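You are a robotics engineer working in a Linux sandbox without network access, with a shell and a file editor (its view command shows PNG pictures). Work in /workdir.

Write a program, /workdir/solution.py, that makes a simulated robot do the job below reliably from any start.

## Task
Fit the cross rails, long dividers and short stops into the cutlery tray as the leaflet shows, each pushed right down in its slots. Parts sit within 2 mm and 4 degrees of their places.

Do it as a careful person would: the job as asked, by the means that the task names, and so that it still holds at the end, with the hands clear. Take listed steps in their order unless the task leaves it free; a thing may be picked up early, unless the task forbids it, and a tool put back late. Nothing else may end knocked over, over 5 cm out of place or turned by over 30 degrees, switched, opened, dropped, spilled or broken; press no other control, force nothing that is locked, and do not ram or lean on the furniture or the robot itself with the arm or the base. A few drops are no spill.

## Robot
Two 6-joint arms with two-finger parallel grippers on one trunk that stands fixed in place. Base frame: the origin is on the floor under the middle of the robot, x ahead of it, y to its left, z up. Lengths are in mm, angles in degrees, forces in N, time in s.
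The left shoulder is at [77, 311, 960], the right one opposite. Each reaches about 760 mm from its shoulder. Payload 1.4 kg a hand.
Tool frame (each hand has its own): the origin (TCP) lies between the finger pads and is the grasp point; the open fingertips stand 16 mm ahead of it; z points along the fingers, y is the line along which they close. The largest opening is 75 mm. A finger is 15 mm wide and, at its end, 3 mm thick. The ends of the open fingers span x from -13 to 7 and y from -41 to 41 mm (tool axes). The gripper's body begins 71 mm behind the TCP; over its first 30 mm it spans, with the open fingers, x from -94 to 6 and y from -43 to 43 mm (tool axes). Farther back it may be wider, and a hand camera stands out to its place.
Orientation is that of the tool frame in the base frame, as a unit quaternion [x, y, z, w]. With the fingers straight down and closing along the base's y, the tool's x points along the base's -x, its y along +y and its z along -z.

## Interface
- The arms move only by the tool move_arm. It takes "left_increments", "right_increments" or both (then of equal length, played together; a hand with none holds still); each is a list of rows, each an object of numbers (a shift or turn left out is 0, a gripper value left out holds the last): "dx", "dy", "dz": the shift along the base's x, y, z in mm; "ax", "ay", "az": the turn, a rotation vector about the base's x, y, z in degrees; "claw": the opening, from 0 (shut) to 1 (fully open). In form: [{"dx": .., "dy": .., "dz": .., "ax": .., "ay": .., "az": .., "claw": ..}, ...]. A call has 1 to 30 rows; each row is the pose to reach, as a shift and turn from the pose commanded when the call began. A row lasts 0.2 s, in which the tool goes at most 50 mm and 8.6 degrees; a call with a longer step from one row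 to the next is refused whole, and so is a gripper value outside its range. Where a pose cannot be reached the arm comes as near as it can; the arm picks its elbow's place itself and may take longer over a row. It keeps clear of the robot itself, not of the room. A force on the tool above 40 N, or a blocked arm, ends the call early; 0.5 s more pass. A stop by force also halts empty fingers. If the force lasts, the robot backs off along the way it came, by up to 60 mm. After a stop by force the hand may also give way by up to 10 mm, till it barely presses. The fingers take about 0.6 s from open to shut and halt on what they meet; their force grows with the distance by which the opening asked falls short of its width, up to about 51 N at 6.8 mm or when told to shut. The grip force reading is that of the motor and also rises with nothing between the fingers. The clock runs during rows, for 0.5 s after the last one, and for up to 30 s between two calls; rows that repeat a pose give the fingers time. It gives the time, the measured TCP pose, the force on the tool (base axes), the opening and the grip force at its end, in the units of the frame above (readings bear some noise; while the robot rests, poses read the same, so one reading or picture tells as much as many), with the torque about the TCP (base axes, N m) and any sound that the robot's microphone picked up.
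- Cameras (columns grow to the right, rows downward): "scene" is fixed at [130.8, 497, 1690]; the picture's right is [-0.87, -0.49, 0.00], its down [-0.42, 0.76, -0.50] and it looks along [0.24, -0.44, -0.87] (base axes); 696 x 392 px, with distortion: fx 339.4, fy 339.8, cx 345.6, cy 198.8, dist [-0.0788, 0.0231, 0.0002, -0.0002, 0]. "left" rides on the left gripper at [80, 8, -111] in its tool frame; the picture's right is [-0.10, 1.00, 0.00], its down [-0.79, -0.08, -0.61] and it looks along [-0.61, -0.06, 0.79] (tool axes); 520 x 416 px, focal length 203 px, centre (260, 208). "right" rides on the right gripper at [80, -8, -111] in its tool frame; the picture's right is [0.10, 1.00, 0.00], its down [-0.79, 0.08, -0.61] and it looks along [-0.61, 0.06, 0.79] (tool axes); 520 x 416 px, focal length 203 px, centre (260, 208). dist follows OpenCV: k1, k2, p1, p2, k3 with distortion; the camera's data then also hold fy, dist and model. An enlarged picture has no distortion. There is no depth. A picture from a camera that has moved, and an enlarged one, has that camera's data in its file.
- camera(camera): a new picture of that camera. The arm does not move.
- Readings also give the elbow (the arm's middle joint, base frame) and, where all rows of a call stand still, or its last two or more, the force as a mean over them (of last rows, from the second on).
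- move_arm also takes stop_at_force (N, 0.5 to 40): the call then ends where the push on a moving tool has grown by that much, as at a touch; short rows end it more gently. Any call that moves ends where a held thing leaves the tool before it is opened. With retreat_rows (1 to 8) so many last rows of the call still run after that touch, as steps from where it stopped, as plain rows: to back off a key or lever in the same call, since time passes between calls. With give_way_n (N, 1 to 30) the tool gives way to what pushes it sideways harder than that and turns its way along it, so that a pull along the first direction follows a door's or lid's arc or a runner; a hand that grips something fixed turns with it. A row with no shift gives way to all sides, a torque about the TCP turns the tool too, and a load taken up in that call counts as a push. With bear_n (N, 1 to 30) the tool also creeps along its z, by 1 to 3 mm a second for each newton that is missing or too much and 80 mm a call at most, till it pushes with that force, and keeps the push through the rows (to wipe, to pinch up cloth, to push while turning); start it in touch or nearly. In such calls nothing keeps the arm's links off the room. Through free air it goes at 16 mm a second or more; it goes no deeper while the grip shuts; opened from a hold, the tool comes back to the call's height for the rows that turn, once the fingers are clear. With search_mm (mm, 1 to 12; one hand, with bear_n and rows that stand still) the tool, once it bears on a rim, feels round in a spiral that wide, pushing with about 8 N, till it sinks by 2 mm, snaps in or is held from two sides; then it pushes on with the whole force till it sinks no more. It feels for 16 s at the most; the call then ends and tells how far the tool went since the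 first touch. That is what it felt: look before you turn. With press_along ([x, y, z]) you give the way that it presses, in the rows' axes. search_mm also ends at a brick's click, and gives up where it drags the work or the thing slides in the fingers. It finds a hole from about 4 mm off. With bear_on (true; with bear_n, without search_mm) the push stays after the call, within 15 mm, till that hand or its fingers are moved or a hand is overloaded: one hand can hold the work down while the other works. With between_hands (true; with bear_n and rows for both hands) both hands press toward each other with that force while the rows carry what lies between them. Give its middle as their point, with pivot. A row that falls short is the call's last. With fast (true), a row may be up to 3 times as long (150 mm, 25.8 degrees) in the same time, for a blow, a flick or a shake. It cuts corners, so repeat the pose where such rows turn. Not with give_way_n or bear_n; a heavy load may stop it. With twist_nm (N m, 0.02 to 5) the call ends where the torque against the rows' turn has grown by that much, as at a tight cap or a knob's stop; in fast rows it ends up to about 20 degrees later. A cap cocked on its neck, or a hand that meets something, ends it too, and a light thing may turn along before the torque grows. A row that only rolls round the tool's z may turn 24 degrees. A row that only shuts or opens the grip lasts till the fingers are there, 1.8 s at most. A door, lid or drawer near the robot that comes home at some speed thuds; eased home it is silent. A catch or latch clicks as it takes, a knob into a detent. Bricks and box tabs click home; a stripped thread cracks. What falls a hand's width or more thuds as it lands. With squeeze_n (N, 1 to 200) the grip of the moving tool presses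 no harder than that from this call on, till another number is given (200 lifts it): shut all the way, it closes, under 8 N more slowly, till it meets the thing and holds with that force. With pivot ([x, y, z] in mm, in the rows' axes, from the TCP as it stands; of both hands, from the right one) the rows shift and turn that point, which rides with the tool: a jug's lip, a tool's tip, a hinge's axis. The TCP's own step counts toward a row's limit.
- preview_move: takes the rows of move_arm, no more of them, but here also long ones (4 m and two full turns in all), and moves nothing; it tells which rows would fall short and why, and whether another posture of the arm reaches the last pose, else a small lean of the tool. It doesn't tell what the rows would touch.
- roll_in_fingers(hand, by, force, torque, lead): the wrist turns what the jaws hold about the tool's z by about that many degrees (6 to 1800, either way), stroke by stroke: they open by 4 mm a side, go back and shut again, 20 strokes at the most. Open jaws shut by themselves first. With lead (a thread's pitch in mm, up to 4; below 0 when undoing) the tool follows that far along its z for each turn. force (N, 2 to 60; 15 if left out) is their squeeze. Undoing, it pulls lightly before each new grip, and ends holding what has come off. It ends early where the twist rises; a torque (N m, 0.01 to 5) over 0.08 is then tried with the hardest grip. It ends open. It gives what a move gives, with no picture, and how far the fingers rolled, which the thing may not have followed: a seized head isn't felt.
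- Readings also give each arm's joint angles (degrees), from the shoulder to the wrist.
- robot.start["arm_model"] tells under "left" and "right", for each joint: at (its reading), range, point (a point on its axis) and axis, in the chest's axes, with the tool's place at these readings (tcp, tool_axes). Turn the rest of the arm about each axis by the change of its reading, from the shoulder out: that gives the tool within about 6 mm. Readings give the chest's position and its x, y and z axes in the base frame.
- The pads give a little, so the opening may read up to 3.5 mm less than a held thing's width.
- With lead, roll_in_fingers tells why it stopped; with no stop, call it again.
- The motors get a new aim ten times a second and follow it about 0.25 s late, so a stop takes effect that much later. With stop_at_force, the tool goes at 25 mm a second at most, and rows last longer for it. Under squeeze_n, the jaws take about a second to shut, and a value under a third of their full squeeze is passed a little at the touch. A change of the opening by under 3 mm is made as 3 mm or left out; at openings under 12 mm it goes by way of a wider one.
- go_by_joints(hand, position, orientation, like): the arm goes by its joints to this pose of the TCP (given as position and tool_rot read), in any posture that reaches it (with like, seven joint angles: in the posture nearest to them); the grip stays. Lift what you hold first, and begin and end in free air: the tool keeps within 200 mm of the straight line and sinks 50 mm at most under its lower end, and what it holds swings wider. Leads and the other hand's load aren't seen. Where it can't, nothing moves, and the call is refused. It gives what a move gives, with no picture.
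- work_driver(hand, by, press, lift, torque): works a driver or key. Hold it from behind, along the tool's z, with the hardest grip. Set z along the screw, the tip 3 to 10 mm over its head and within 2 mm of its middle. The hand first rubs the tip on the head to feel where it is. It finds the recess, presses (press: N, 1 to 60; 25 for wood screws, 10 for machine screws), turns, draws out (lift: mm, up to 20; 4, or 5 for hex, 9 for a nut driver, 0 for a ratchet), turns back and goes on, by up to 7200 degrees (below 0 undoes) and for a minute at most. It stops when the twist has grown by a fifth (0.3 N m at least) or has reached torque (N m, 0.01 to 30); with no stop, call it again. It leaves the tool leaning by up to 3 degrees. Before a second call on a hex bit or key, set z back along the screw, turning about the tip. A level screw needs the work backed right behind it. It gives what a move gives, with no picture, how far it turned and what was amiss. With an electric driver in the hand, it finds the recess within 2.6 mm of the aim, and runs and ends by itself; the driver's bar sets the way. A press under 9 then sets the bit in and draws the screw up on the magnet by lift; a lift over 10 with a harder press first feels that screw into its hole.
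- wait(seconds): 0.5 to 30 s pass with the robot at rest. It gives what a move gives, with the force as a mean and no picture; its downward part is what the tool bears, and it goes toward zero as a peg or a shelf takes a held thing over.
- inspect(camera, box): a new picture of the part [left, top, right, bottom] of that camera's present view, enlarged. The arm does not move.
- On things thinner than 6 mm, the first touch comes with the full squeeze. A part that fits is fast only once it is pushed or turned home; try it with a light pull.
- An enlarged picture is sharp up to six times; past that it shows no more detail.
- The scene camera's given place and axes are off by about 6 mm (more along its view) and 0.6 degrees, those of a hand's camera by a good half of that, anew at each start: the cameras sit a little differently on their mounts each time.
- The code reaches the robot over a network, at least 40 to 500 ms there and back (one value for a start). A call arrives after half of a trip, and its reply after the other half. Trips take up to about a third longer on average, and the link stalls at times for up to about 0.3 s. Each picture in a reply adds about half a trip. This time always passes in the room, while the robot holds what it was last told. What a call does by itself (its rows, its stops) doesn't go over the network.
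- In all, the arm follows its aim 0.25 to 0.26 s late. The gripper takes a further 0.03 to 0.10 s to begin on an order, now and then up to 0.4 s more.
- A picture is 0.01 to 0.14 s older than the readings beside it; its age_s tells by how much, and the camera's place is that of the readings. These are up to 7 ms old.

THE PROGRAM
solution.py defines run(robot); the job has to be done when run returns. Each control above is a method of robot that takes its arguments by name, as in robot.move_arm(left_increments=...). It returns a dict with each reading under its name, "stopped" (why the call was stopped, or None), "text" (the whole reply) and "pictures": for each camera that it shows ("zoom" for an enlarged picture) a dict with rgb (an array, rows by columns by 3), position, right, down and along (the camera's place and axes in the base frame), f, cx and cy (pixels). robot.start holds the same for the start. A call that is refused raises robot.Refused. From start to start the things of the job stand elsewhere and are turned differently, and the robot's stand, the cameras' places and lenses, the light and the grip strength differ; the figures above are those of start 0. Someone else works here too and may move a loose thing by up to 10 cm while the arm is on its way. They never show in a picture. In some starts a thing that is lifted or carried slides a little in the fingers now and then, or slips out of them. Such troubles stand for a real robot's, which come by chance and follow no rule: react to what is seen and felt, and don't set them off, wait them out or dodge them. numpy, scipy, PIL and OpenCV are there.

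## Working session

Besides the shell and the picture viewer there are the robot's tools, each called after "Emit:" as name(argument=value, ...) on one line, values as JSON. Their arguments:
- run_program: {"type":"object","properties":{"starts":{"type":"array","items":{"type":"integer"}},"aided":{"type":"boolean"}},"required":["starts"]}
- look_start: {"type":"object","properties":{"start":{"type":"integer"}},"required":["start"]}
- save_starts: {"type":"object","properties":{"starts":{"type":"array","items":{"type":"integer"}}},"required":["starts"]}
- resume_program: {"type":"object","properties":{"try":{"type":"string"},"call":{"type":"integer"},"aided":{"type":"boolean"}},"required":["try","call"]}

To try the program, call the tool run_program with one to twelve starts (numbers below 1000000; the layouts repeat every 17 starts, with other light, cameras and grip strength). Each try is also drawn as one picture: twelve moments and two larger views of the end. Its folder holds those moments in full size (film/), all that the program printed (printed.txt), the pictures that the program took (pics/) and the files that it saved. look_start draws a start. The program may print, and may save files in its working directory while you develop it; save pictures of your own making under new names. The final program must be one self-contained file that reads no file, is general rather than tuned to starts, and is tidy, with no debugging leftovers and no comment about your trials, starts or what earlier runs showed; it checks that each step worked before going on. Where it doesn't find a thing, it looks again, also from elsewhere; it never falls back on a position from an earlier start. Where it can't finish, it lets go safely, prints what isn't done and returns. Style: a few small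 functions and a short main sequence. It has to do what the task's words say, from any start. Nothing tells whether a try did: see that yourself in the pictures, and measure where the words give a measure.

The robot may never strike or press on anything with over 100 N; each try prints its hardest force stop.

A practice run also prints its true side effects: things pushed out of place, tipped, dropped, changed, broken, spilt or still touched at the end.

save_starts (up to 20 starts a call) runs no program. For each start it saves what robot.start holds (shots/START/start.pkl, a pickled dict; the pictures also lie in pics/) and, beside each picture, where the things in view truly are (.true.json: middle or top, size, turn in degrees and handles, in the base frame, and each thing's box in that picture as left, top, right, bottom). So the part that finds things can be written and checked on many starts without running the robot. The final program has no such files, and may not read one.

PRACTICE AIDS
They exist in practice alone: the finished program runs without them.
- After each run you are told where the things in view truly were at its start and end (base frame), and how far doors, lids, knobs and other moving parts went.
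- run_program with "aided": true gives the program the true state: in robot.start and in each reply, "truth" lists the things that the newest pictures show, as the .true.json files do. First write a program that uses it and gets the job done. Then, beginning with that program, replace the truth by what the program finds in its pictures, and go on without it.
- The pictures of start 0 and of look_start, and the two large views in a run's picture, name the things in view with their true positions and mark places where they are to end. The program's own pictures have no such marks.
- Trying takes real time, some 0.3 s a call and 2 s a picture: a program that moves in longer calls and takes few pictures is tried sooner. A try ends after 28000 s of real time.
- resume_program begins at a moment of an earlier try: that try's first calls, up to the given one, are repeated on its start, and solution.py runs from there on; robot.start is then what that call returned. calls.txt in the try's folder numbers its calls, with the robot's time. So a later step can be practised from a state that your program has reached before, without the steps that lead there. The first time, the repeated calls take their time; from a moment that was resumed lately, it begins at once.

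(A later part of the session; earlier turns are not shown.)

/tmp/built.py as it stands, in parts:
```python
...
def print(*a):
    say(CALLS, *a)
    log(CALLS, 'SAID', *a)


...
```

Emit:
run_program(starts=[272,273,274,275,276,277,278,279,280,281,282,283])

```text
start 272: the program ran to its end; ended at 753 s after 512 calls; force stops 0; side effects: none; picture: runs/043_start272/film.png
truly, at the start (base frame, mm): cutlery tray middle [545.0, 35.0, 768.0], turned -90.0 degrees; cross rail middle [545.0, -120.0, 756.0], turned 0.0 degrees; cross rail middle [545.0, -160.0, 756.0], turned 0.0 degrees; long divider middle [545.0, -200.0, 770.0], turned -90.0 degrees; long divider middle [545.0, -240.0, 770.0], turned -90.0 degrees; long divider middle [545.0, -280.0, 770.0], turned -90.0 degrees; short stop middle [463.0, 207.0, 770.0], turned -90.0 degrees; short stop middle [518.0, 207.0, 770.0], turned -90.0 degrees; short stop middle [573.0, 207.0, 770.0], turned -90.0 degrees; short stop middle [628.0, 207.0, 770.0], turned -90.0 degrees; brown mailer front wall middle [408.0, 520.0, 741.0], turned to 0.0 degrees (shut 90.0, open 0.0); brown mailer right front ear middle [409.0, 410.0, 741.0], turned to -0.0 degrees (shut 90.0, open 0.0); brown mailer left front ear middle [409.0, 630.0, 741.0], turned to -0.0 degrees (shut 90.0, open 0.0); brown mailer middle [495.0, 520.0, 741.0], turned -90.0 degrees; brown mailer right outer wall middle [495.0, 401.0, 741.0], turned to -0.0 degrees (shut 90.0, open 0.0); brown mailer right wall top middle [495.0, 367.0, 741.0], turned to 0.0 degrees (shut 90.0, open 0.0)
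truly, at the end (base frame, mm): cutlery tray middle [537.0, 38.0, 768.0], turned -89.0 degrees; cross rail middle [527.0, 38.0, 757.0], turned 91.0 degrees; cross rail middle [447.0, 36.0, 757.0], turned 91.0 degrees; long divider middle [535.0, 90.0, 771.0], turned -89.0 degrees; long divider middle [537.0, 39.0, 771.0], turned -89.0 degrees; long divider middle [539.0, -13.0, 771.0], turned -89.0 degrees; short stop middle [586.0, 66.0, 771.0], turned -89.0 degrees; short stop middle [631.0, 119.0, 772.0], turned -89.0 degrees; short stop middle [633.0, 16.0, 771.0], turned -88.0 degrees; short stop middle [590.0, -38.0, 771.0], turned -89.0 degrees; brown mailer right front ear middle [409.0, 410.0, 741.0], turned to -0.0 degrees (shut 90.0, open 0.0); brown mailer front wall middle [408.0, 520.0, 741.0], turned to 0.0 degrees (shut 90.0, open 0.0); brown mailer right outer wall middle [495.0, 401.0, 741.0], turned to -0.0 degrees (shut 90.0, open 0.0); brown mailer right wall top middle [495.0, 367.0, 741.0], turned to 0.0 degrees (shut 90.0, open 0.0); brown mailer right inner wall middle [495.0, 334.0, 741.0], turned to 0.0 degrees (shut 90.0, open 0.0); brown mailer middle [495.0, 520.0, 741.0], turned -90.0 degrees
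truly, parts that move: brown mailer front wall turns from 90 (shut) to 0 (open) degrees: 0 at the start, 0 to 0 on the way, 0 at the end; brown mailer right front ear turns from 90 (shut) to 0 (open) degrees: -0 at the start, -0 to -0 on the way, -0 at the end; brown mailer left front ear turns from 90 (shut) to 0 (open) degrees: -0 at the start, -0 to -0 on the way, -0 at the end; brown mailer right outer wall turns from 90 (shut) to 0 (open) degrees: -0 at the start, -0 to -0 on the way, -0 at the end; brown mailer right wall top turns from 90 (shut) to 0 (open) degrees: 0 at the start, 0 to 0 on the way, 0 at the end; brown mailer right inner wall turns from 90 (shut) to 0 (open) degrees: 0 at the start, 0 to 0 on the way, 0 at the end; brown mailer right back ear turns from 90 (shut) to 0 (open) degrees: 0 at the start, 0 to 0 on the way, 0 at the end; brown mailer right lid wing turns from 90 (shut) to 0 (open) degrees: 0 at the start, 0 to 0 on the way, 0 at the end
All nine parts are seated.

start 273: the program ran to its end; ended at 717 s after 478 calls; force stops 0; side effects: none; picture: runs/043_start273/film.png
truly, at the start (base frame, mm): cutlery tray middle [345.0, -165.0, 768.0], turned -90.0 degrees; cross rail middle [345.0, -320.0, 756.0], turned 0.0 degrees; cross rail middle [345.0, -360.0, 756.0], turned 0.0 degrees; long divider middle [345.0, -400.0, 770.0], turned -90.0 degrees; long divider middle [345.0, -440.0, 770.0], turned -90.0 degrees; long divider middle [385.0, -504.0, 765.0], turned -89.0 degrees; short stop middle [263.0, 7.0, 770.0], turned -90.0 degrees; short stop middle [318.0, 7.0, 770.0], turned -90.0 degrees; short stop middle [373.0, 7.0, 770.0], turned -90.0 degrees; short stop middle [428.0, 7.0, 770.0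], turned -90.0 degrees; brown mailer right inner wall middle [295.0, 134.0, 741.0], turned to 0.0 degrees (shut 90.0, open 0.0); brown mailer right wall top middle [295.0, 167.0, 741.0], turned to 0.0 degrees (shut 90.0, open 0.0); brown mailer right outer wall middle [295.0, 201.0, 741.0], turned to -0.0 degrees (shut 90.0, open 0.0); brown mailer right front ear middle [209.0, 210.0, 741.0], turned to -0.0 degrees (shut 90.0, open 0.0); brown mailer right back ear middle [381.0, 210.0, 741.0], turned to 0.0 degrees (shut 90.0, open 0.0); brown mailer right lid wing middle [468.0, 220.0, 741.0], turned to 0.0 degrees (shut 90.0, open 0.0)
truly, at the end (base frame, mm): cutlery tray middle [345.0, -165.0, 768.0], turned -90.0 degrees; cross rail middle [335.0, -165.0, 757.0], turned 90.0 degrees; cross rail middle [255.0, -165.0, 757.0], turned 90.0 degrees; long divider middle [344.0, -113.0, 771.0], turned -90.0 degrees; long divider middle [344.0, -165.0, 771.0], turned -90.0 degrees; long divider middle [345.0, -216.0, 771.0], turned -90.0 degrees; short stop middle [395.0, -242.0, 771.0], turned -90.0 degrees; short stop middle [440.0, -88.0, 771.0], turned -90.0 degrees; short stop middle [439.0, -191.0, 772.0], turned -90.0 degrees; short stop middle [394.0, -140.0, 771.0], turned -90.0 degrees; brown mailer left outer wall middle [295.0, 439.0, 741.0], turned to -0.0 degrees (shut 90.0, open 0.0); brown mailer left front ear middle [209.0, 430.0, 741.0], turned to -0.0 degrees (shut 90.0, open 0.0); brown mailer left inner wall middle [295.0, 506.0, 741.0], turned to 0.0 degrees (shut 90.0, open 0.0); brown mailer middle [295.0, 320.0, 741.0], turned -90.0 degrees; brown mailer front wall middle [208.0, 320.0, 741.0], turned to 0.0 degrees (shut 90.0, open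 0.0); bumper box middle [295.0, 600.0, 749.0], turned -3.0 degrees
truly, parts that move: brown mailer right inner wall turns from 90 (shut) to 0 (open) degrees: 0 at the start, 0 to 0 on the way, 0 at the end; brown mailer right wall top turns from 90 (shut) to 0 (open) degrees: 0 at the start, 0 to 0 on the way, 0 at the end; brown mailer right outer wall turns from 90 (shut) to 0 (open) degrees: -0 at the start, -0 to -0 on the way, -0 at the end; brown mailer right front ear turns from 90 (shut) to 0 (open) degrees: -0 at the start, -0 to -0 on the way, -0 at the end; brown mailer right back ear turns from 90 (shut) to 0 (open) degrees: 0 at the start, 0 to 0 on the way, 0 at the end; brown mailer right lid wing turns from 90 (shut) to 0 (open) degrees: 0 at the start, 0 to 0 on the way, 0 at the end; brown mailer back wall turns from 90 (shut) to 0 (open) degrees: -0 at the start, -0 to -0 on the way, -0 at the end; brown mailer left outer wall turns from 90 (shut) to 0 (open) degrees: -0 at the start, -0 to -0 on the way, -0 at the end
All nine parts are seated.

start 274: the program ran to its end; ended at 605 s after 424 calls; force stops 0; side effects: none; picture: runs/043_start274/film.png
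truly, at the start (base frame, mm): cutlery tray middle [445.0, 35.0, 768.0], turned -90.0 degrees; cross rail middle [445.0, -120.0, 756.0], turned 0.0 degrees; cross rail middle [445.0, -160.0, 756.0], turned 0.0 degrees; long divider middle [445.0, -200.0, 770.0], turned -90.0 degrees; long divider middle [445.0, -240.0, 770.0], turned -90.0 degrees; long divider middle [450.0, -307.0, 765.0], turned -91.0 degrees; short stop middle [363.0, 207.0, 770.0], turned -90.0 degrees; short stop middle [418.0, 207.0, 770.0], turned -90.0 degrees; short stop middle [473.0, 207.0, 770.0], turned -90.0 degrees; short stop middle [528.0, 207.0, 770.0], turned -90.0 degrees; brown mailer front wall middle [308.0, 520.0, 741.0], turned to 0.0 degrees (shut 90.0, open 0.0); brown mailer right front ear middle [309.0, 410.0, 741.0], turned to -0.0 degrees (shut 90.0, open 0.0); brown mailer middle [395.0, 520.0, 741.0], turned -90.0 degrees; brown mailer right outer wall middle [395.0, 401.0, 741.0], turned to -0.0 degrees (shut 90.0, open 0.0); brown mailer right wall top middle [395.0, 367.0, 741.0], turned to 0.0 degrees (shut 90.0, open 0.0); brown mailer left front ear middle [309.0, 630.0, 741.0], turned to -0.0 degrees (shut 90.0, open 0.0)
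truly, at the end (base frame, mm): cutlery tray middle [445.0, 35.0, 768.0], turned -90.0 degrees; cross rail middle [354.0, 35.0, 757.0], turned 90.0 degrees; cross rail middle [434.0, 35.0, 757.0], turned 90.0 degrees; long divider middle [444.0, 87.0, 771.0], turned -90.0 degrees; long divider middle [444.0, 35.0, 771.0], turned -90.0 degrees; long divider middle [445.0, -16.0, 771.0], turned -90.0 degrees; short stop middle [495.0, -43.0, 772.0], turned -90.0 degrees; short stop middle [494.0, 61.0, 771.0], turned -90.0 degrees; short stop middle [540.0, 112.0, 771.0], turned -90.0 degrees; short stop middle [539.0, 10.0, 772.0], turned -90.0 degrees; brown mailer right back ear middle [481.0, 410.0, 741.0], turned to 0.0 degrees (shut 90.0, open 0.0); brown mailer right lid wing middle [568.0, 420.0, 741.0], turned to 0.0 degrees (shut 90.0, open 0.0)
truly, parts that move: brown mailer front wall turns from 90 (shut) to 0 (open) degrees: 0 at the start, 0 to 0 on the way, 0 at the end; brown mailer right front ear turns from 90 (shut) to 0 (open) degrees: -0 at the start, -0 to -0 on the way, -0 at the end; brown mailer right outer wall turns from 90 (shut) to 0 (open) degrees: -0 at the start, -0 to -0 on the way, -0 at the end; brown mailer right wall top turns from 90 (shut) to 0 (open) degrees: 0 at the start, 0 to 0 on the way, 0 at the end; brown mailer left front ear turns from 90 (shut) to 0 (open) degrees: -0 at the start, -0 to -0 on the way, -0 at the end; brown mailer right inner wall turns from 90 (shut) to 0 (open) degrees: 0 at the start, 0 to 0 on the way, 0 at the end; brown mailer right back ear turns from 90 (shut) to 0 (open) degrees: 0 at the start, 0 to 0 on the way, 0 at the end; brown mailer right lid wing turns from 90 (shut) to 0 (open)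 degrees: 0 at the start, 0 to 0 on the way, 0 at the end
All nine parts are seated.

start 275: the program ran to its end; ended at 797 s after 450 calls; force stops 0; side effects: none; picture: runs/043_start275/film.png
truly, at the start (base frame, mm): cutlery tray middle [445.0, 35.0, 768.0], turned -90.0 degrees; cross rail middle [445.0, -120.0, 756.0], turned 0.0 degrees; cross rail middle [445.0, -160.0, 756.0], turned 0.0 degrees; long divider middle [445.0, -200.0, 770.0], turned -90.0 degrees; long divider middle [445.0, -240.0, 770.0], turned -90.0 degrees; long divider middle [443.0, -303.0, 765.0], turned -93.0 degrees; short stop middle [363.0, 207.0, 770.0], turned -90.0 degrees; short stop middle [418.0, 207.0, 770.0], turned -90.0 degrees; short stop middle [473.0, 207.0, 770.0], turned -90.0 degrees; short stop middle [528.0, 207.0, 770.0], turned -90.0 degrees; brown mailer front wall middle [308.0, 520.0, 741.0], turned to 0.0 degrees (shut 90.0, open 0.0); brown mailer right front ear middle [309.0, 410.0, 741.0], turned to -0.0 degrees (shut 90.0, open 0.0); brown mailer middle [395.0, 520.0, 741.0], turned -90.0 degrees; brown mailer right outer wall middle [395.0, 401.0, 741.0], turned to -0.0 degrees (shut 90.0, open 0.0); brown mailer left front ear middle [309.0, 630.0, 741.0], turned to -0.0 degrees (shut 90.0, open 0.0); brown mailer right wall top middle [395.0, 367.0, 741.0], turned to 0.0 degrees (shut 90.0, open 0.0)
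truly, at the end (base frame, mm): cutlery tray middle [445.0, 35.0, 768.0], turned -90.0 degrees; cross rail middle [435.0, 35.0, 757.0], turned 90.0 degrees; cross rail middle [355.0, 35.0, 757.0], turned 90.0 degrees; long divider middle [445.0, 87.0, 771.0], turned -90.0 degrees; long divider middle [446.0, 35.0, 771.0], turned -90.0 degrees; long divider middle [445.0, -16.0, 771.0], turned -90.0 degrees; short stop middle [495.0, -42.0, 771.0], turned -91.0 degrees; short stop middle [541.0, 10.0, 771.0], turned -90.0 degrees; short stop middle [540.0, 112.0, 771.0], turned -90.0 degrees; short stop middle [495.0, 61.0, 772.0], turned -89.0 degrees; brown mailer right front ear middle [309.0, 410.0, 741.0], turned to -0.0 degrees (shut 90.0, open 0.0); brown mailer front wall middle [308.0, 520.0, 741.0], turned to 0.0 degrees (shut 90.0, open 0.0); brown mailer right outer wall middle [395.0, 401.0, 741.0], turned to -0.0 degrees (shut 90.0, open 0.0); brown mailer right wall top middle [395.0, 367.0, 741.0], turned to 0.0 degrees (shut 90.0, open 0.0); brown mailer right inner wall middle [395.0, 334.0, 741.0], turned to 0.0 degrees (shut 90.0, open 0.0); brown mailer middle [395.0, 520.0, 741.0], turned -90.0 degrees
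truly, parts that move: brown mailer front wall turns from 90 (shut) to 0 (open) degrees: 0 at the start, 0 to 0 on the way, 0 at the end; brown mailer right front ear turns from 90 (shut) to 0 (open) degrees: -0 at the start, -0 to -0 on the way, -0 at the end; brown mailer right outer wall turns from 90 (shut) to 0 (open) degrees: -0 at the start, -0 to -0 on the way, -0 at the end; brown mailer left front ear turns from 90 (shut) to 0 (open) degrees: -0 at the start, -0 to -0 on the way, -0 at the end; brown mailer right wall top turns from 90 (shut) to 0 (open) degrees: 0 at the start, 0 to 0 on the way, 0 at the end; brown mailer right inner wall turns from 90 (shut) to 0 (open) degrees: 0 at the start, 0 to 0 on the way, 0 at the end; brown mailer right back ear turns from 90 (shut) to 0 (open) degrees: 0 at the start, 0 to 0 on the way, 0 at the end; brown mailer right lid wing turns from 90 (shut) to 0 (open) degrees: 0 at the start, 0 to 0 on the way, 0 at the end
All nine parts are seated.

start 276: the program ran to its end; ended at 738 s after 525 calls; force stops 0; side effects: none; picture: runs/043_start276/film.png
truly, at the start (base frame, mm): cutlery tray middle [545.0, 35.0, 768.0], turned -90.0 degrees; cross rail middle [545.0, -120.0, 756.0], turned 0.0 degrees; cross rail middle [545.0, -160.0, 756.0], turned 0.0 degrees; long divider middle [545.0, -200.0, 770.0], turned -90.0 degrees; long divider middle [545.0, -240.0, 770.0], turned -90.0 degrees; long divider middle [514.0, -312.0, 765.0], turned -92.0 degrees; short stop middle [463.0, 207.0, 770.0], turned -90.0 degrees; short stop middle [518.0, 207.0, 770.0], turned -90.0 degrees; short stop middle [572.0, 207.0, 770.0], turned -90.0 degrees; short stop middle [628.0, 207.0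, 770.0], turned -90.0 degrees; brown mailer front wall middle [408.0, 520.0, 741.0], turned to 0.0 degrees (shut 90.0, open 0.0); brown mailer right front ear middle [409.0, 410.0, 741.0], turned to -0.0 degrees (shut 90.0, open 0.0); brown mailer left front ear middle [409.0, 630.0, 741.0], turned to -0.0 degrees (shut 90.0, open 0.0); brown mailer middle [495.0, 520.0, 741.0], turned -90.0 degrees; brown mailer right outer wall middle [495.0, 401.0, 741.0], turned to -0.0 degrees (shut 90.0, open 0.0); brown mailer right wall top middle [495.0, 367.0, 741.0], turned to 0.0 degrees (shut 90.0, open 0.0)
truly, at the end (base frame, mm): cutlery tray middle [540.0, 37.0, 768.0], turned -90.0 degrees; cross rail middle [530.0, 37.0, 757.0], turned 90.0 degrees; cross rail middle [450.0, 37.0, 757.0], turned 90.0 degrees; long divider middle [540.0, 89.0, 771.0], turned -90.0 degrees; long divider middle [540.0, 38.0, 771.0], turned -90.0 degrees; long divider middle [540.0, -14.0, 771.0], turned -90.0 degrees; short stop middle [590.0, -40.0, 771.0], turned -89.0 degrees; short stop middle [590.0, 63.0, 771.0], turned -90.0 degrees; short stop middle [635.0, 13.0, 771.0], turned -90.0 degrees; short stop middle [635.0, 116.0, 772.0], turned -90.0 degrees; brown mailer right outer wall middle [495.0, 401.0, 741.0], turned to -0.0 degrees (shut 90.0, open 0.0); brown mailer right wall top middle [495.0, 367.0, 741.0], turned to 0.0 degrees (shut 90.0, open 0.0); brown mailer right inner wall middle [495.0, 334.0, 741.0], turned to 0.0 degrees (shut 90.0, open 0.0); brown mailer middle [495.0, 520.0, 741.0], turned -90.0 degrees; brown mailer right back ear middle [581.0, 410.0, 741.0], turned to 0.0 degrees (shut 90.0, open 0.0); brown mailer back wall middle [582.0, 520.0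, 741.0], turned to -0.0 degrees (shut 90.0, open 0.0)
truly, parts that move: brown mailer front wall turns from 90 (shut) to 0 (open) degrees: 0 at the start, 0 to 0 on the way, 0 at the end; brown mailer right front ear turns from 90 (shut) to 0 (open) degrees: -0 at the start, -0 to -0 on the way, -0 at the end; brown mailer left front ear turns from 90 (shut) to 0 (open) degrees: -0 at the start, -0 to -0 on the way, -0 at the end; brown mailer right outer wall turns from 90 (shut) to 0 (open) degrees: -0 at the start, -0 to -0 on the way, -0 at the end; brown mailer right wall top turns from 90 (shut) to 0 (open) degrees: 0 at the start, 0 to 0 on the way, 0 at the end; brown mailer right inner wall turns from 90 (shut) to 0 (open) degrees: 0 at the start, 0 to 0 on the way, 0 at the end; brown mailer right back ear turns from 90 (shut) to 0 (open) degrees: 0 at the start, 0 to 0 on the way, 0 at the end; brown mailer right lid wing turns from 90 (shut) to 0 (open) degrees: 0 at the start, 0 to 0 on the way, 0 at the end
All nine parts are seated.

start 277: the program ran to its end; ended at 838 s after 452 calls; force stops 0; side effects: none; picture: runs/043_start277/film.png
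truly, at the start (base frame, mm): cutlery tray middle [445.0, 35.0, 768.0], turned -90.0 degrees; cross rail middle [445.0, -120.0, 756.0], turned 0.0 degrees; cross rail middle [445.0, -160.0, 756.0], turned 0.0 degrees; long divider middle [445.0, -200.0, 770.0], turned -90.0 degrees; long divider middle [445.0, -240.0, 770.0], turned -90.0 degrees; long divider middle [434.0, -308.0, 765.0], turned -87.0 degrees; short stop middle [363.0, 207.0, 770.0], turned -90.0 degrees; short stop middle [418.0, 207.0, 770.0], turned -90.0 degrees; short stop middle [473.0, 207.0, 770.0], turned -90.0 degrees; short stop middle [528.0, 207.0, 770.0], turned -90.0 degrees; brown mailer right inner wall middle [395.0, 334.0, 741.0], turned to 0.0 degrees (shut 90.0, open 0.0); brown mailer right wall top middle [395.0, 367.0, 741.0], turned to 0.0 degrees (shut 90.0, open 0.0); brown mailer right front ear middle [309.0, 410.0, 741.0], turned to -0.0 degrees (shut 90.0, open 0.0); brown mailer right outer wall middle [395.0, 401.0, 741.0], turned to -0.0 degrees (shut 90.0, open 0.0); brown mailer right back ear middle [481.0, 410.0, 741.0], turned to 0.0 degrees (shut 90.0, open 0.0)
truly, at the end (base frame, mm): cutlery tray middle [445.0, 35.0, 768.0], turned -90.0 degrees; cross rail middle [355.0, 35.0, 757.0], turned 90.0 degrees; cross rail middle [435.0, 35.0, 757.0], turned 90.0 degrees; long divider middle [445.0, 87.0, 771.0], turned -90.0 degrees; long divider middle [446.0, 35.0, 771.0], turned -90.0 degrees; long divider middle [445.0, -16.0, 771.0], turned -90.0 degrees; short stop middle [495.0, -43.0, 772.0], turned -90.0 degrees; short stop middle [540.0, 113.0, 771.0], turned -90.0 degrees; short stop middle [495.0, 61.0, 772.0], turned -89.0 degrees; short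 stop middle [540.0, 9.0, 772.0], turned -90.0 degrees; brown mailer right front ear middle [309.0, 410.0, 741.0], turned to -0.0 degrees (shut 90.0, open 0.0); brown mailer front wall middle [308.0, 520.0, 741.0], turned to 0.0 degrees (shut 90.0, open 0.0); brown mailer right outer wall middle [395.0, 401.0, 741.0], turned to -0.0 degrees (shut 90.0, open 0.0); brown mailer right wall top middle [395.0, 367.0, 741.0], turned to 0.0 degrees (shut 90.0, open 0.0); brown mailer middle [395.0, 520.0, 741.0], turned -90.0 degrees; brown mailer right inner wall middle [395.0, 334.0, 741.0], turned to 0.0 degrees (shut 90.0, open 0.0)
truly, parts that move: brown mailer right inner wall turns from 90 (shut) to 0 (open) degrees: 0 at the start, 0 to 0 on the way, 0 at the end; brown mailer right wall top turns from 90 (shut) to 0 (open) degrees: 0 at the start, 0 to 0 on the way, 0 at the end; brown mailer right front ear turns from 90 (shut) to 0 (open) degrees: -0 at the start, -0 to -0 on the way, -0 at the end; brown mailer right outer wall turns from 90 (shut) to 0 (open) degrees: -0 at the start, -0 to -0 on the way, -0 at the end; brown mailer right back ear turns from 90 (shut) to 0 (open) degrees: 0 at the start, 0 to 0 on the way, 0 at the end; brown mailer front wall turns from 90 (shut) to 0 (open) degrees: 0 at the start, 0 to 0 on the way, 0 at the end; brown mailer right lid wing turns from 90 (shut) to 0 (open) degrees: 0 at the start, 0 to 0 on the way, 0 at the end; brown mailer back wall turns from 90 (shut) to 0 (open) degrees: -0 at the start, -0 to -0 on the way, -0 at the end
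All nine parts are seated.

start 278: the program ran to its end; ended at 737 s after 466 calls; force stops 0; side effects: none; picture: runs/043_start278/film.png
truly, at the start (base frame, mm): cutlery tray middle [393.0, -185.0, 768.0], turned -91.0 degrees; cross rail middle [345.0, -320.0, 756.0], turned 0.0 degrees; cross rail middle [345.0, -360.0, 756.0], turned 0.0 degrees; long divider middle [345.0, -400.0, 770.0], turned -90.0 degrees; long divider middle [345.0, -440.0, 770.0], turned -90.0 degrees; long divider middle [352.0, -507.0, 765.0], turned -90.0 degrees; short stop middle [263.0, 7.0, 770.0], turned -90.0 degrees; short stop middle [318.0, 7.0, 770.0], turned -90.0 degrees; short stop middle [373.0, 7.0, 770.0], turned -90.0 degrees; short stop middle [428.0, 7.0, 770.0], turned -90.0 degrees; brown mailer right inner wall middle [295.0, 134.0, 741.0], turned to 0.0 degrees (shut 90.0, open 0.0); brown mailer right wall top middle [295.0, 167.0, 741.0], turned to 0.0 degrees (shut 90.0, open 0.0); brown mailer right outer wall middle [295.0, 201.0, 741.0], turned to -0.0 degrees (shut 90.0, open 0.0); brown mailer right front ear middle [209.0, 210.0, 741.0], turned to -0.0 degrees (shut 90.0, open 0.0); brown mailer right back ear middle [381.0, 210.0, 741.0], turned to 0.0 degrees (shut 90.0, open 0.0); brown mailer right lid wing middle [468.0, 220.0, 741.0], turned to 0.0 degrees (shut 90.0, open 0.0)
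truly, at the end (base frame, mm): cutlery tray middle [393.0, -185.0, 768.0], turned -91.0 degrees; cross rail middle [382.0, -185.0, 757.0], turned 89.0 degrees; cross rail middle [302.0, -184.0, 757.0], turned 89.0 degrees; long divider middle [393.0, -133.0, 771.0], turned -91.0 degrees; long divider middle [392.0, -185.0, 771.0], turned -91.0 degrees; long divider middle [392.0, -236.0, 771.0], turned -91.0 degrees; short stop middle [487.0, -211.0, 772.0], turned -90.0 degrees; short stop middle [441.0, -262.0, 771.0], turned -91.0 degrees; short stop middle [442.0, -159.0, 771.0], turned -91.0 degrees; short stop middle [488.0, -109.0, 771.0], turned -91.0 degrees; brown mailer left outer wall middle [295.0, 439.0, 741.0], turned to -0.0 degrees (shut 90.0, open 0.0); brown mailer left inner wall middle [295.0, 506.0, 741.0], turned to 0.0 degrees (shut 90.0, open 0.0); brown mailer left back ear middle [381.0, 430.0, 741.0], turned to 0.0 degrees (shut 90.0, open 0.0); brown mailer middle [295.0, 320.0, 741.0], turned -90.0 degrees; brown mailer front wall middle [208.0, 320.0, 741.0], turned to 0.0 degrees (shut 90.0, open 0.0); bumper box middle [295.0, 600.0, 749.0], turned -3.0 degrees
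truly, parts that move: brown mailer right inner wall turns from 90 (shut) to 0 (open) degrees: 0 at the start, 0 to 0 on the way, 0 at the end; brown mailer right wall top turns from 90 (shut) to 0 (open) degrees: 0 at the start, 0 to 0 on the way, 0 at the end; brown mailer right outer wall turns from 90 (shut) to 0 (open) degrees: -0 at the start, -0 to -0 on the way, -0 at the end; brown mailer right front ear turns from 90 (shut) to 0 (open) degrees: -0 at the start, -0 to -0 on the way, -0 at the end; brown mailer right back ear turns from 90 (shut) to 0 (open) degrees: 0 at the start, 0 to 0 on the way, 0 at the end; brown mailer right lid wing turns from 90 (shut) to 0 (open) degrees: 0 at the start, 0 to 0 on the way, 0 at the end; brown mailer back wall turns from 90 (shut) to 0 (open) degrees: -0 at the start, -0 to -0 on the way, -0 at the end; brown mailer left outer wall turns from 90 (shut) to 0 (open) degrees: -0 at the start, -0 to -0 on the way, -0 at the end
All nine parts are seated.

start 279: the program ran to its end; ended at 878 s after 489 calls; force stops 0; side effects: none; picture: runs/043_start279/film.png
truly, at the start (base frame, mm): cutlery tray middle [545.0, 35.0, 768.0], turned -90.0 degrees; cross rail middle [545.0, -120.0, 756.0], turned 0.0 degrees; cross rail middle [545.0, -160.0, 756.0], turned 0.0 degrees; long divider middle [545.0, -200.0, 770.0], turned -90.0 degrees; long divider middle [545.0, -240.0, 770.0], turned -90.0 degrees; long divider middle [545.0, -280.0, 770.0], turned -90.0 degrees; short stop middle [463.0, 207.0, 770.0], turned -90.0 degrees; short stop middle [518.0, 207.0, 770.0], turned -90.0 degrees; short stop middle [573.0, 207.0, 770.0], turned -90.0 degrees; short stop middle [628.0,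 207.0, 770.0], turned -90.0 degrees; brown mailer right front ear middle [409.0, 410.0, 741.0], turned to -0.0 degrees (shut 90.0, open 0.0); brown mailer front wall middle [408.0, 520.0, 741.0], turned to 0.0 degrees (shut 90.0, open 0.0); brown mailer left front ear middle [409.0, 630.0, 741.0], turned to -0.0 degrees (shut 90.0, open 0.0); brown mailer middle [495.0, 520.0, 741.0], turned -90.0 degrees; brown mailer right outer wall middle [495.0, 401.0, 741.0], turned to -0.0 degrees (shut 90.0, open 0.0); brown mailer right wall top middle [495.0, 367.0, 741.0], turned to 0.0 degrees (shut 90.0, open 0.0)
truly, at the end (base frame, mm): cutlery tray middle [543.0, 39.0, 768.0], turned -89.0 degrees; cross rail middle [533.0, 39.0, 757.0], turned 91.0 degrees; cross rail middle [453.0, 38.0, 757.0], turned 91.0 degrees; long divider middle [542.0, 91.0, 771.0], turned -89.0 degrees; long divider middle [542.0, 39.0, 771.0], turned -89.0 degrees; long divider middle [544.0, -12.0, 771.0], turned -89.0 degrees; short stop middle [595.0, -38.0, 772.0], turned -89.0 degrees; short stop middle [593.0, 66.0, 771.0], turned -90.0 degrees; short stop middle [638.0, 15.0, 771.0], turned -89.0 degrees; short stop middle [638.0, 118.0, 772.0], turned -90.0 degrees; brown mailer right front ear middle [409.0, 410.0, 741.0], turned to -0.0 degrees (shut 90.0, open 0.0); brown mailer front wall middle [408.0, 520.0, 741.0], turned to 0.0 degrees (shut 90.0, open 0.0); brown mailer right outer wall middle [495.0, 401.0, 741.0], turned to -0.0 degrees (shut 90.0, open 0.0); brown mailer right wall top middle [495.0, 367.0, 741.0], turned to 0.0 degrees (shut 90.0, open 0.0); brown mailer left front ear middle [409.0, 630.0, 741.0], turned to -0.0 degrees (shut 90.0, open 0.0);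 brown mailer middle [495.0, 520.0, 741.0], turned -90.0 degrees
truly, parts that move: brown mailer right front ear turns from 90 (shut) to 0 (open) degrees: -0 at the start, -0 to -0 on the way, -0 at the end; brown mailer front wall turns from 90 (shut) to 0 (open) degrees: 0 at the start, 0 to 0 on the way, 0 at the end; brown mailer left front ear turns from 90 (shut) to 0 (open) degrees: -0 at the start, -0 to -0 on the way, -0 at the end; brown mailer right outer wall turns from 90 (shut) to 0 (open) degrees: -0 at the start, -0 to -0 on the way, -0 at the end; brown mailer right wall top turns from 90 (shut) to 0 (open) degrees: 0 at the start, 0 to 0 on the way, 0 at the end; brown mailer right inner wall turns from 90 (shut) to 0 (open) degrees: 0 at the start, 0 to 0 on the way, 0 at the end; brown mailer right back ear turns from 90 (shut) to 0 (open) degrees: 0 at the start, 0 to 0 on the way, 0 at the end; brown mailer right lid wing turns from 90 (shut) to 0 (open) degrees: 0 at the start, 0 to 0 on the way, 0 at the end
All nine parts are seated.

start 280: the program ran to its end; ended at 649 s after 461 calls; force stops 0; side effects: none; picture: runs/043_start280/film.png
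truly, at the start (base frame, mm): cutlery tray middle [445.0, 35.0, 768.0], turned -90.0 degrees; cross rail middle [445.0, -120.0, 756.0], turned 0.0 degrees; cross rail middle [445.0, -160.0, 756.0], turned 0.0 degrees; long divider middle [445.0, -200.0, 770.0], turned -90.0 degrees; long divider middle [445.0, -240.0, 770.0], turned -90.0 degrees; long divider middle [445.0, -280.0, 770.0], turned -90.0 degrees; short stop middle [363.0, 207.0, 770.0], turned -90.0 degrees; short stop middle [418.0, 207.0, 770.0], turned -90.0 degrees; short stop middle [473.0, 207.0, 770.0], turned -90.0 degrees; short stop middle [528.0, 207.0, 770.0], turned -90.0 degrees; brown mailer front wall middle [308.0, 520.0, 741.0], turned to 0.0 degrees (shut 90.0, open 0.0); brown mailer right front ear middle [309.0, 410.0, 741.0], turned to -0.0 degrees (shut 90.0, open 0.0); brown mailer middle [395.0, 520.0, 741.0], turned -90.0 degrees; brown mailer right outer wall middle [395.0, 401.0, 741.0], turned to -0.0 degrees (shut 90.0, open 0.0); brown mailer left front ear middle [309.0, 630.0, 741.0], turned to -0.0 degrees (shut 90.0, open 0.0); brown mailer right wall top middle [395.0, 367.0, 741.0], turned to 0.0 degrees (shut 90.0, open 0.0)
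truly, at the end (base frame, mm): cutlery tray middle [445.0, 35.0, 768.0], turned -90.0 degrees; cross rail middle [435.0, 35.0, 757.0], turned 90.0 degrees; cross rail middle [355.0, 35.0, 757.0], turned 90.0 degrees; long divider middle [446.0, 35.0, 771.0], turned -90.0 degrees; long divider middle [445.0, 87.0, 771.0], turned -90.0 degrees; long divider middle [445.0, -16.0, 771.0], turned -90.0 degrees; short stop middle [495.0, -43.0, 772.0], turned -90.0 degrees; short stop middle [495.0, 61.0, 772.0], turned -89.0 degrees; short stop middle [540.0, 9.0, 772.0], turned -90.0 degrees; short stop middle [540.0, 112.0, 771.0], turned -90.0 degrees; brown mailer right front ear middle [309.0, 410.0, 741.0], turned to -0.0 degrees (shut 90.0, open 0.0); brown mailer right outer wall middle [395.0, 401.0, 741.0], turned to -0.0 degrees (shut 90.0, open 0.0); brown mailer front wall middle [308.0, 520.0, 741.0], turned to 0.0 degrees (shut 90.0, open 0.0); brown mailer right wall top middle [395.0, 367.0, 741.0], turned to 0.0 degrees (shut 90.0, open 0.0); brown mailer right inner wall middle [395.0, 334.0, 741.0], turned to 0.0 degrees (shut 90.0, open 0.0); brown mailer middle [395.0, 520.0, 741.0], turned -90.0 degrees
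truly, parts that move: brown mailer front wall turns from 90 (shut) to 0 (open) degrees: 0 at the start, 0 to 0 on the way, 0 at the end; brown mailer right front ear turns from 90 (shut) to 0 (open) degrees: -0 at the start, -0 to -0 on the way, -0 at the end; brown mailer right outer wall turns from 90 (shut) to 0 (open) degrees: -0 at the start, -0 to -0 on the way, -0 at the end; brown mailer left front ear turns from 90 (shut) to 0 (open) degrees: -0 at the start, -0 to -0 on the way, -0 at the end; brown mailer right wall top turns from 90 (shut) to 0 (open) degrees: 0 at the start, 0 to 0 on the way, 0 at the end; brown mailer right inner wall turns from 90 (shut) to 0 (open) degrees: 0 at the start, 0 to 0 on the way, 0 at the end; brown mailer right back ear turns from 90 (shut) to 0 (open) degrees: 0 at the start, 0 to 0 on the way, 0 at the end; brown mailer right lid wing turns from 90 (shut) to 0 (open) degrees: 0 at the start, 0 to 0 on the way, 0 at the end
All nine parts are seated.

start 281: the program ran to its end; ended at 690 s after 459 calls; force stops 0; side effects: none; picture: runs/043_start281/film.png
truly, at the start (base frame, mm): cutlery tray middle [345.0, -165.0, 768.0], turned -90.0 degrees; cross rail middle [345.0, -320.0, 756.0], turned 0.0 degrees; cross rail middle [329.0, -360.0, 756.0], turned 0.0 degrees; long divider middle [345.0, -400.0, 770.0], turned -90.0 degrees; long divider middle [345.0, -440.0, 770.0], turned -90.0 degrees; long divider middle [386.0, -504.0, 765.0], turned -91.0 degrees; short stop middle [263.0, 7.0, 770.0], turned -90.0 degrees; short stop middle [318.0, 7.0, 770.0], turned -90.0 degrees; short stop middle [373.0, 7.0, 770.0], turned -90.0 degrees; short stop middle [428.0, 7.0, 770.0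], turned -90.0 degrees; brown mailer right inner wall middle [295.0, 134.0, 741.0], turned to 0.0 degrees (shut 90.0, open 0.0); brown mailer right wall top middle [295.0, 167.0, 741.0], turned to 0.0 degrees (shut 90.0, open 0.0); brown mailer right outer wall middle [295.0, 201.0, 741.0], turned to -0.0 degrees (shut 90.0, open 0.0); brown mailer right front ear middle [209.0, 210.0, 741.0], turned to -0.0 degrees (shut 90.0, open 0.0); brown mailer right back ear middle [381.0, 210.0, 741.0], turned to 0.0 degrees (shut 90.0, open 0.0); brown mailer right lid wing middle [468.0, 221.0, 741.0], turned to 0.0 degrees (shut 90.0, open 0.0)
truly, at the end (base frame, mm): cutlery tray middle [345.0, -165.0, 768.0], turned -90.0 degrees; cross rail middle [335.0, -165.0, 757.0], turned 90.0 degrees; cross rail middle [255.0, -165.0, 757.0], turned 90.0 degrees; long divider middle [344.0, -113.0, 771.0], turned -90.0 degrees; long divider middle [344.0, -165.0, 771.0], turned -90.0 degrees; long divider middle [345.0, -216.0, 771.0], turned -90.0 degrees; short stop middle [439.0, -190.0, 772.0], turned -90.0 degrees; short stop middle [394.0, -139.0, 771.0], turned -90.0 degrees; short stop middle [395.0, -241.0, 771.0], turned -90.0 degrees; short stop middle [440.0, -88.0, 771.0], turned -90.0 degrees; brown mailer left outer wall middle [295.0, 439.0, 741.0], turned to -0.0 degrees (shut 90.0, open 0.0); brown mailer left wall top middle [295.0, 473.0, 741.0], turned to 0.0 degrees (shut 90.0, open 0.0); brown mailer left inner wall middle [295.0, 506.0, 741.0], turned to 0.0 degrees (shut 90.0, open 0.0); brown mailer left back ear middle [381.0, 430.0, 741.0], turned to 0.0 degrees (shut 90.0, open 0.0); brown mailer middle [295.0, 320.0, 741.0], turned -90.0 degrees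; brown mailer back wall middle [382.0, 320.0, 741.0], turned to -0.0 degrees (shut 90.0, open 0.0)
truly, parts that move: brown mailer right inner wall turns from 90 (shut) to 0 (open) degrees: 0 at the start, 0 to 0 on the way, 0 at the end; brown mailer right wall top turns from 90 (shut) to 0 (open) degrees: 0 at the start, 0 to 0 on the way, 0 at the end; brown mailer right outer wall turns from 90 (shut) to 0 (open) degrees: -0 at the start, -0 to -0 on the way, -0 at the end; brown mailer right front ear turns from 90 (shut) to 0 (open) degrees: -0 at the start, -0 to -0 on the way, -0 at the end; brown mailer right back ear turns from 90 (shut) to 0 (open) degrees: 0 at the start, 0 to 0 on the way, 0 at the end; brown mailer right lid wing turns from 90 (shut) to 0 (open) degrees: 0 at the start, 0 to 0 on the way, 0 at the end; brown mailer back wall turns from 90 (shut) to 0 (open) degrees: -0 at the start, -0 to -0 on the way, -0 at the end; brown mailer left outer wall turns from 90 (shut) to 0 (open) degrees: -0 at the start, -0 to -0 on the way, -0 at the end
All nine parts are seated.

start 282: the program ran to its end; ended at 629 s after 434 calls; force stops 0; side effects: none; picture: runs/043_start282/film.png
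truly, at the start (base frame, mm): cutlery tray middle [445.0, 35.0, 768.0], turned -90.0 degrees; cross rail middle [445.0, -120.0, 756.0], turned 0.0 degrees; cross rail middle [445.0, -160.0, 756.0], turned 0.0 degrees; long divider middle [445.0, -200.0, 770.0], turned -90.0 degrees; long divider middle [445.0, -240.0, 770.0], turned -90.0 degrees; long divider middle [462.0, -307.0, 765.0], turned -90.0 degrees; short stop middle [363.0, 207.0, 770.0], turned -90.0 degrees; short stop middle [418.0, 207.0, 770.0], turned -90.0 degrees; short stop middle [473.0, 207.0, 770.0], turned -90.0 degrees; short stop middle [528.0, 207.0, 770.0], turned -90.0 degrees; brown mailer right front ear middle [309.0, 410.0, 741.0], turned to -0.0 degrees (shut 90.0, open 0.0); brown mailer front wall middle [308.0, 520.0, 741.0], turned to 0.0 degrees (shut 90.0, open 0.0); brown mailer middle [395.0, 520.0, 741.0], turned -90.0 degrees; brown mailer right outer wall middle [395.0, 401.0, 741.0], turned to -0.0 degrees (shut 90.0, open 0.0); brown mailer right wall top middle [395.0, 367.0, 741.0], turned to 0.0 degrees (shut 90.0, open 0.0); brown mailer left front ear middle [309.0, 630.0, 741.0], turned to -0.0 degrees (shut 90.0, open 0.0)
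truly, at the end (base frame, mm): cutlery tray middle [445.0, 35.0, 768.0], turned -90.0 degrees; cross rail middle [355.0, 35.0, 757.0], turned 90.0 degrees; cross rail middle [435.0, 35.0, 757.0], turned 90.0 degrees; long divider middle [444.0, 87.0, 771.0], turned -90.0 degrees; long divider middle [444.0, 35.0, 771.0], turned -90.0 degrees; long divider middle [445.0, -16.0, 771.0], turned -90.0 degrees; short stop middle [495.0, -43.0, 771.0], turned -90.0 degrees; short stop middle [539.0, 10.0, 771.0], turned -90.0 degrees; short stop middle [540.0, 113.0, 771.0], turned -90.0 degrees; short stop middle [494.0, 61.0, 771.0], turned -90.0 degrees; brown mailer right outer wall middle [395.0, 401.0, 741.0], turned to -0.0 degrees (shut 90.0, open 0.0); brown mailer right back ear middle [481.0, 410.0, 741.0], turned to 0.0 degrees (shut 90.0, open 0.0); brown mailer right lid wing middle [568.0, 420.0, 741.0], turned to 0.0 degrees (shut 90.0, open 0.0)
truly, parts that move: brown mailer right front ear turns from 90 (shut) to 0 (open) degrees: -0 at the start, -0 to -0 on the way, -0 at the end; brown mailer front wall turns from 90 (shut) to 0 (open) degrees: 0 at the start, 0 to 0 on the way, 0 at the end; brown mailer right outer wall turns from 90 (shut) to 0 (open) degrees: -0 at the start, -0 to -0 on the way, -0 at the end; brown mailer right wall top turns from 90 (shut) to 0 (open) degrees: 0 at the start, 0 to 0 on the way, 0 at the end; brown mailer left front ear turns from 90 (shut) to 0 (open) degrees: -0 at the start, -0 to -0 on the way, -0 at the end; brown mailer right inner wall turns from 90 (shut) to 0 (open) degrees: 0 at the start, 0 to 0 on the way, 0 at the end; brown mailer right back ear turns from 90 (shut) to 0 (open) degrees: 0 at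 the start, 0 to 0 on the way, 0 at the end; brown mailer right lid wing turns from 90 (shut) to 0 (open) degrees: 0 at the start, 0 to 0 on the way, 0 at the end
All nine parts are seated.

start 283: the program ran to its end; ended at 752 s after 460 calls; force stops 0; side effects: none; picture: runs/043_start283/film.png
truly, at the start (base frame, mm): cutlery tray middle [445.0, 35.0, 768.0], turned -90.0 degrees; cross rail middle [445.0, -120.0, 756.0], turned 0.0 degrees; cross rail middle [445.0, -160.0, 756.0], turned 0.0 degrees; long divider middle [445.0, -200.0, 770.0], turned -90.0 degrees; long divider middle [445.0, -240.0, 770.0], turned -90.0 degrees; long divider middle [445.0, -280.0, 770.0], turned -90.0 degrees; short stop middle [363.0, 207.0, 770.0], turned -90.0 degrees; short stop middle [418.0, 207.0, 770.0], turned -90.0 degrees; short stop middle [473.0, 207.0, 770.0], turned -90.0 degrees; short stop middle [528.0, 207.0, 770.0], turned -90.0 degrees; brown mailer right inner wall middle [395.0, 334.0, 741.0], turned to 0.0 degrees (shut 90.0, open 0.0); brown mailer right wall top middle [395.0, 367.0, 741.0], turned to 0.0 degrees (shut 90.0, open 0.0); brown mailer right front ear middle [309.0, 410.0, 741.0], turned to -0.0 degrees (shut 90.0, open 0.0); brown mailer right outer wall middle [395.0, 401.0, 741.0], turned to -0.0 degrees (shut 90.0, open 0.0); brown mailer right back ear middle [481.0, 410.0, 741.0], turned to 0.0 degrees (shut 90.0, open 0.0); brown mailer front wall middle [308.0, 520.0, 741.0], turned to 0.0 degrees (shut 90.0, open 0.0)
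truly, at the end (base frame, mm): cutlery tray middle [445.0, 35.0, 768.0], turned -90.0 degrees; cross rail middle [435.0, 35.0, 757.0], turned 90.0 degrees; cross rail middle [355.0, 35.0, 757.0], turned 90.0 degrees; long divider middle [445.0, 86.0, 771.0], turned -90.0 degrees; long divider middle [445.0, 35.0, 771.0], turned -90.0 degrees; long divider middle [445.0, -16.0, 771.0], turned -90.0 degrees; short stop middle [495.0, -43.0, 772.0], turned -91.0 degrees; short stop middle [540.0, 9.0, 772.0], turned -90.0 degrees; short stop middle [494.0, 61.0, 772.0], turned -89.0 degrees; short stop middle [540.0, 112.0, 771.0], turned -90.0 degrees; brown mailer right front ear middle [309.0, 410.0, 741.0], turned to -0.0 degrees (shut 90.0, open 0.0); brown mailer front wall middle [308.0, 520.0, 741.0], turned to 0.0 degrees (shut 90.0, open 0.0); brown mailer right outer wall middle [395.0, 401.0, 741.0], turned to -0.0 degrees (shut 90.0, open 0.0); brown mailer right wall top middle [395.0, 367.0, 741.0], turned to 0.0 degrees (shut 90.0, open 0.0); brown mailer right inner wall middle [395.0, 334.0, 741.0], turned to 0.0 degrees (shut 90.0, open 0.0); brown mailer middle [395.0, 520.0, 741.0], turned -90.0 degrees
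truly, parts that move: brown mailer right inner wall turns from 90 (shut) to 0 (open) degrees: 0 at the start, 0 to 0 on the way, 0 at the end; brown mailer right wall top turns from 90 (shut) to 0 (open) degrees: 0 at the start, 0 to 0 on the way, 0 at the end; brown mailer right front ear turns from 90 (shut) to 0 (open) degrees: -0 at the start, -0 to -0 on the way, -0 at the end; brown mailer right outer wall turns from 90 (shut) to 0 (open) degrees: -0 at the start, -0 to -0 on the way, -0 at the end; brown mailer right back ear turns from 90 (shut) to 0 (open) degrees: 0 at the start, 0 to 0 on the way, 0 at the end; brown mailer front wall turns from 90 (shut) to 0 (open) degrees: 0 at the start, 0 to 0 on the way, 0 at the end; brown mailer right lid wing turns from 90 (shut) to 0 (open) degrees: 0 at the start, 0 to 0 on the way, 0 at the end
All nine parts are seated.
```

View /workdir/runs/043_start272/film.png

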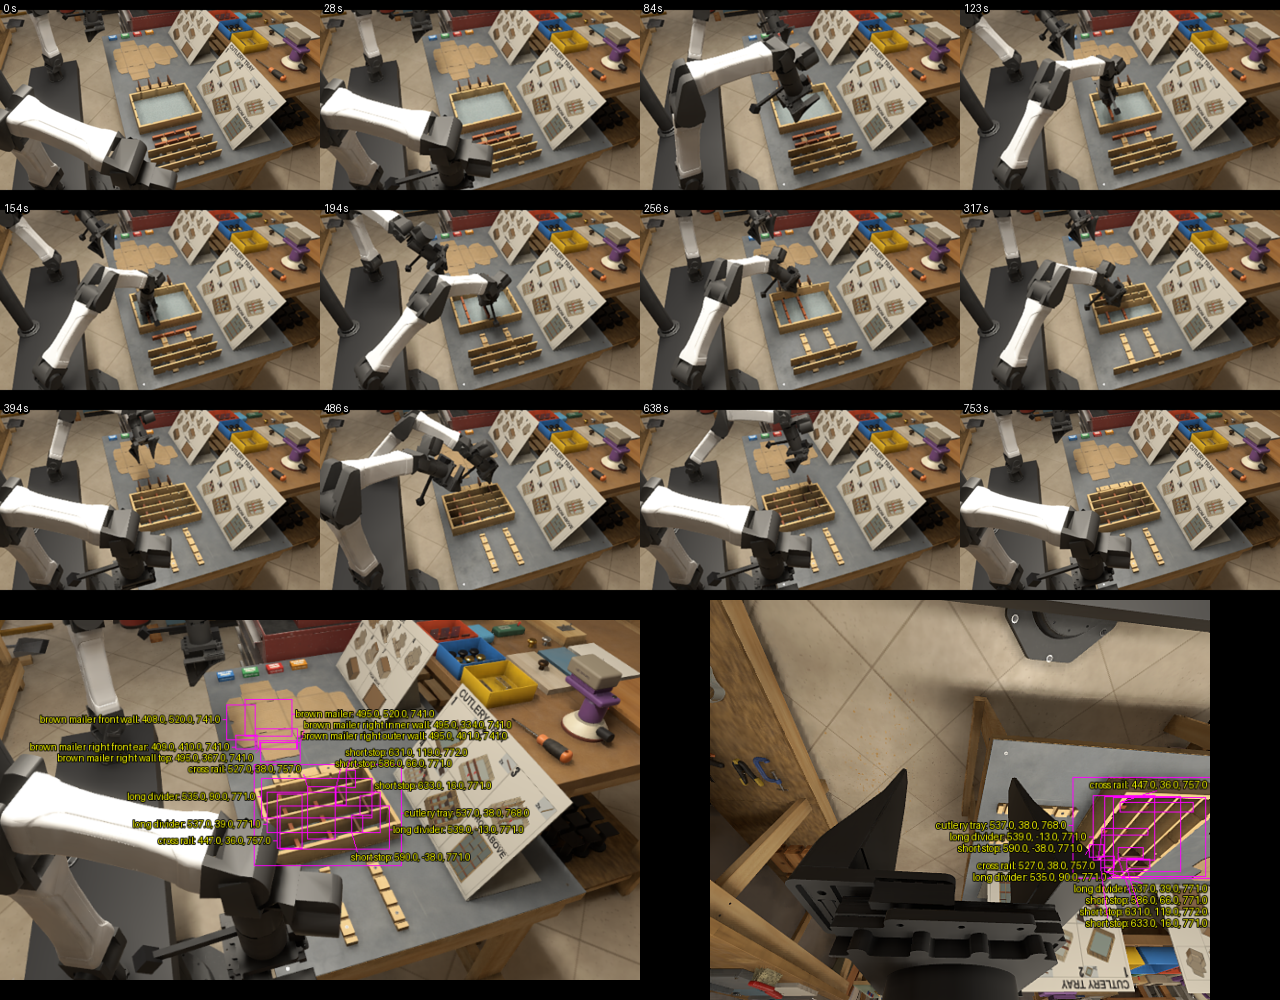

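```bash
cd /workdir; cmp solution.py dev/final_v4.txt && echo same; python3 -c "print([n%17 for n in (284,285,286,287,288,5003,31337,77777,123456,654321,999999,424242)])"
```

```text
same
[12, 13, 14, 15, 16, 5, 6, 2, 2, 8, 8, 7]
```

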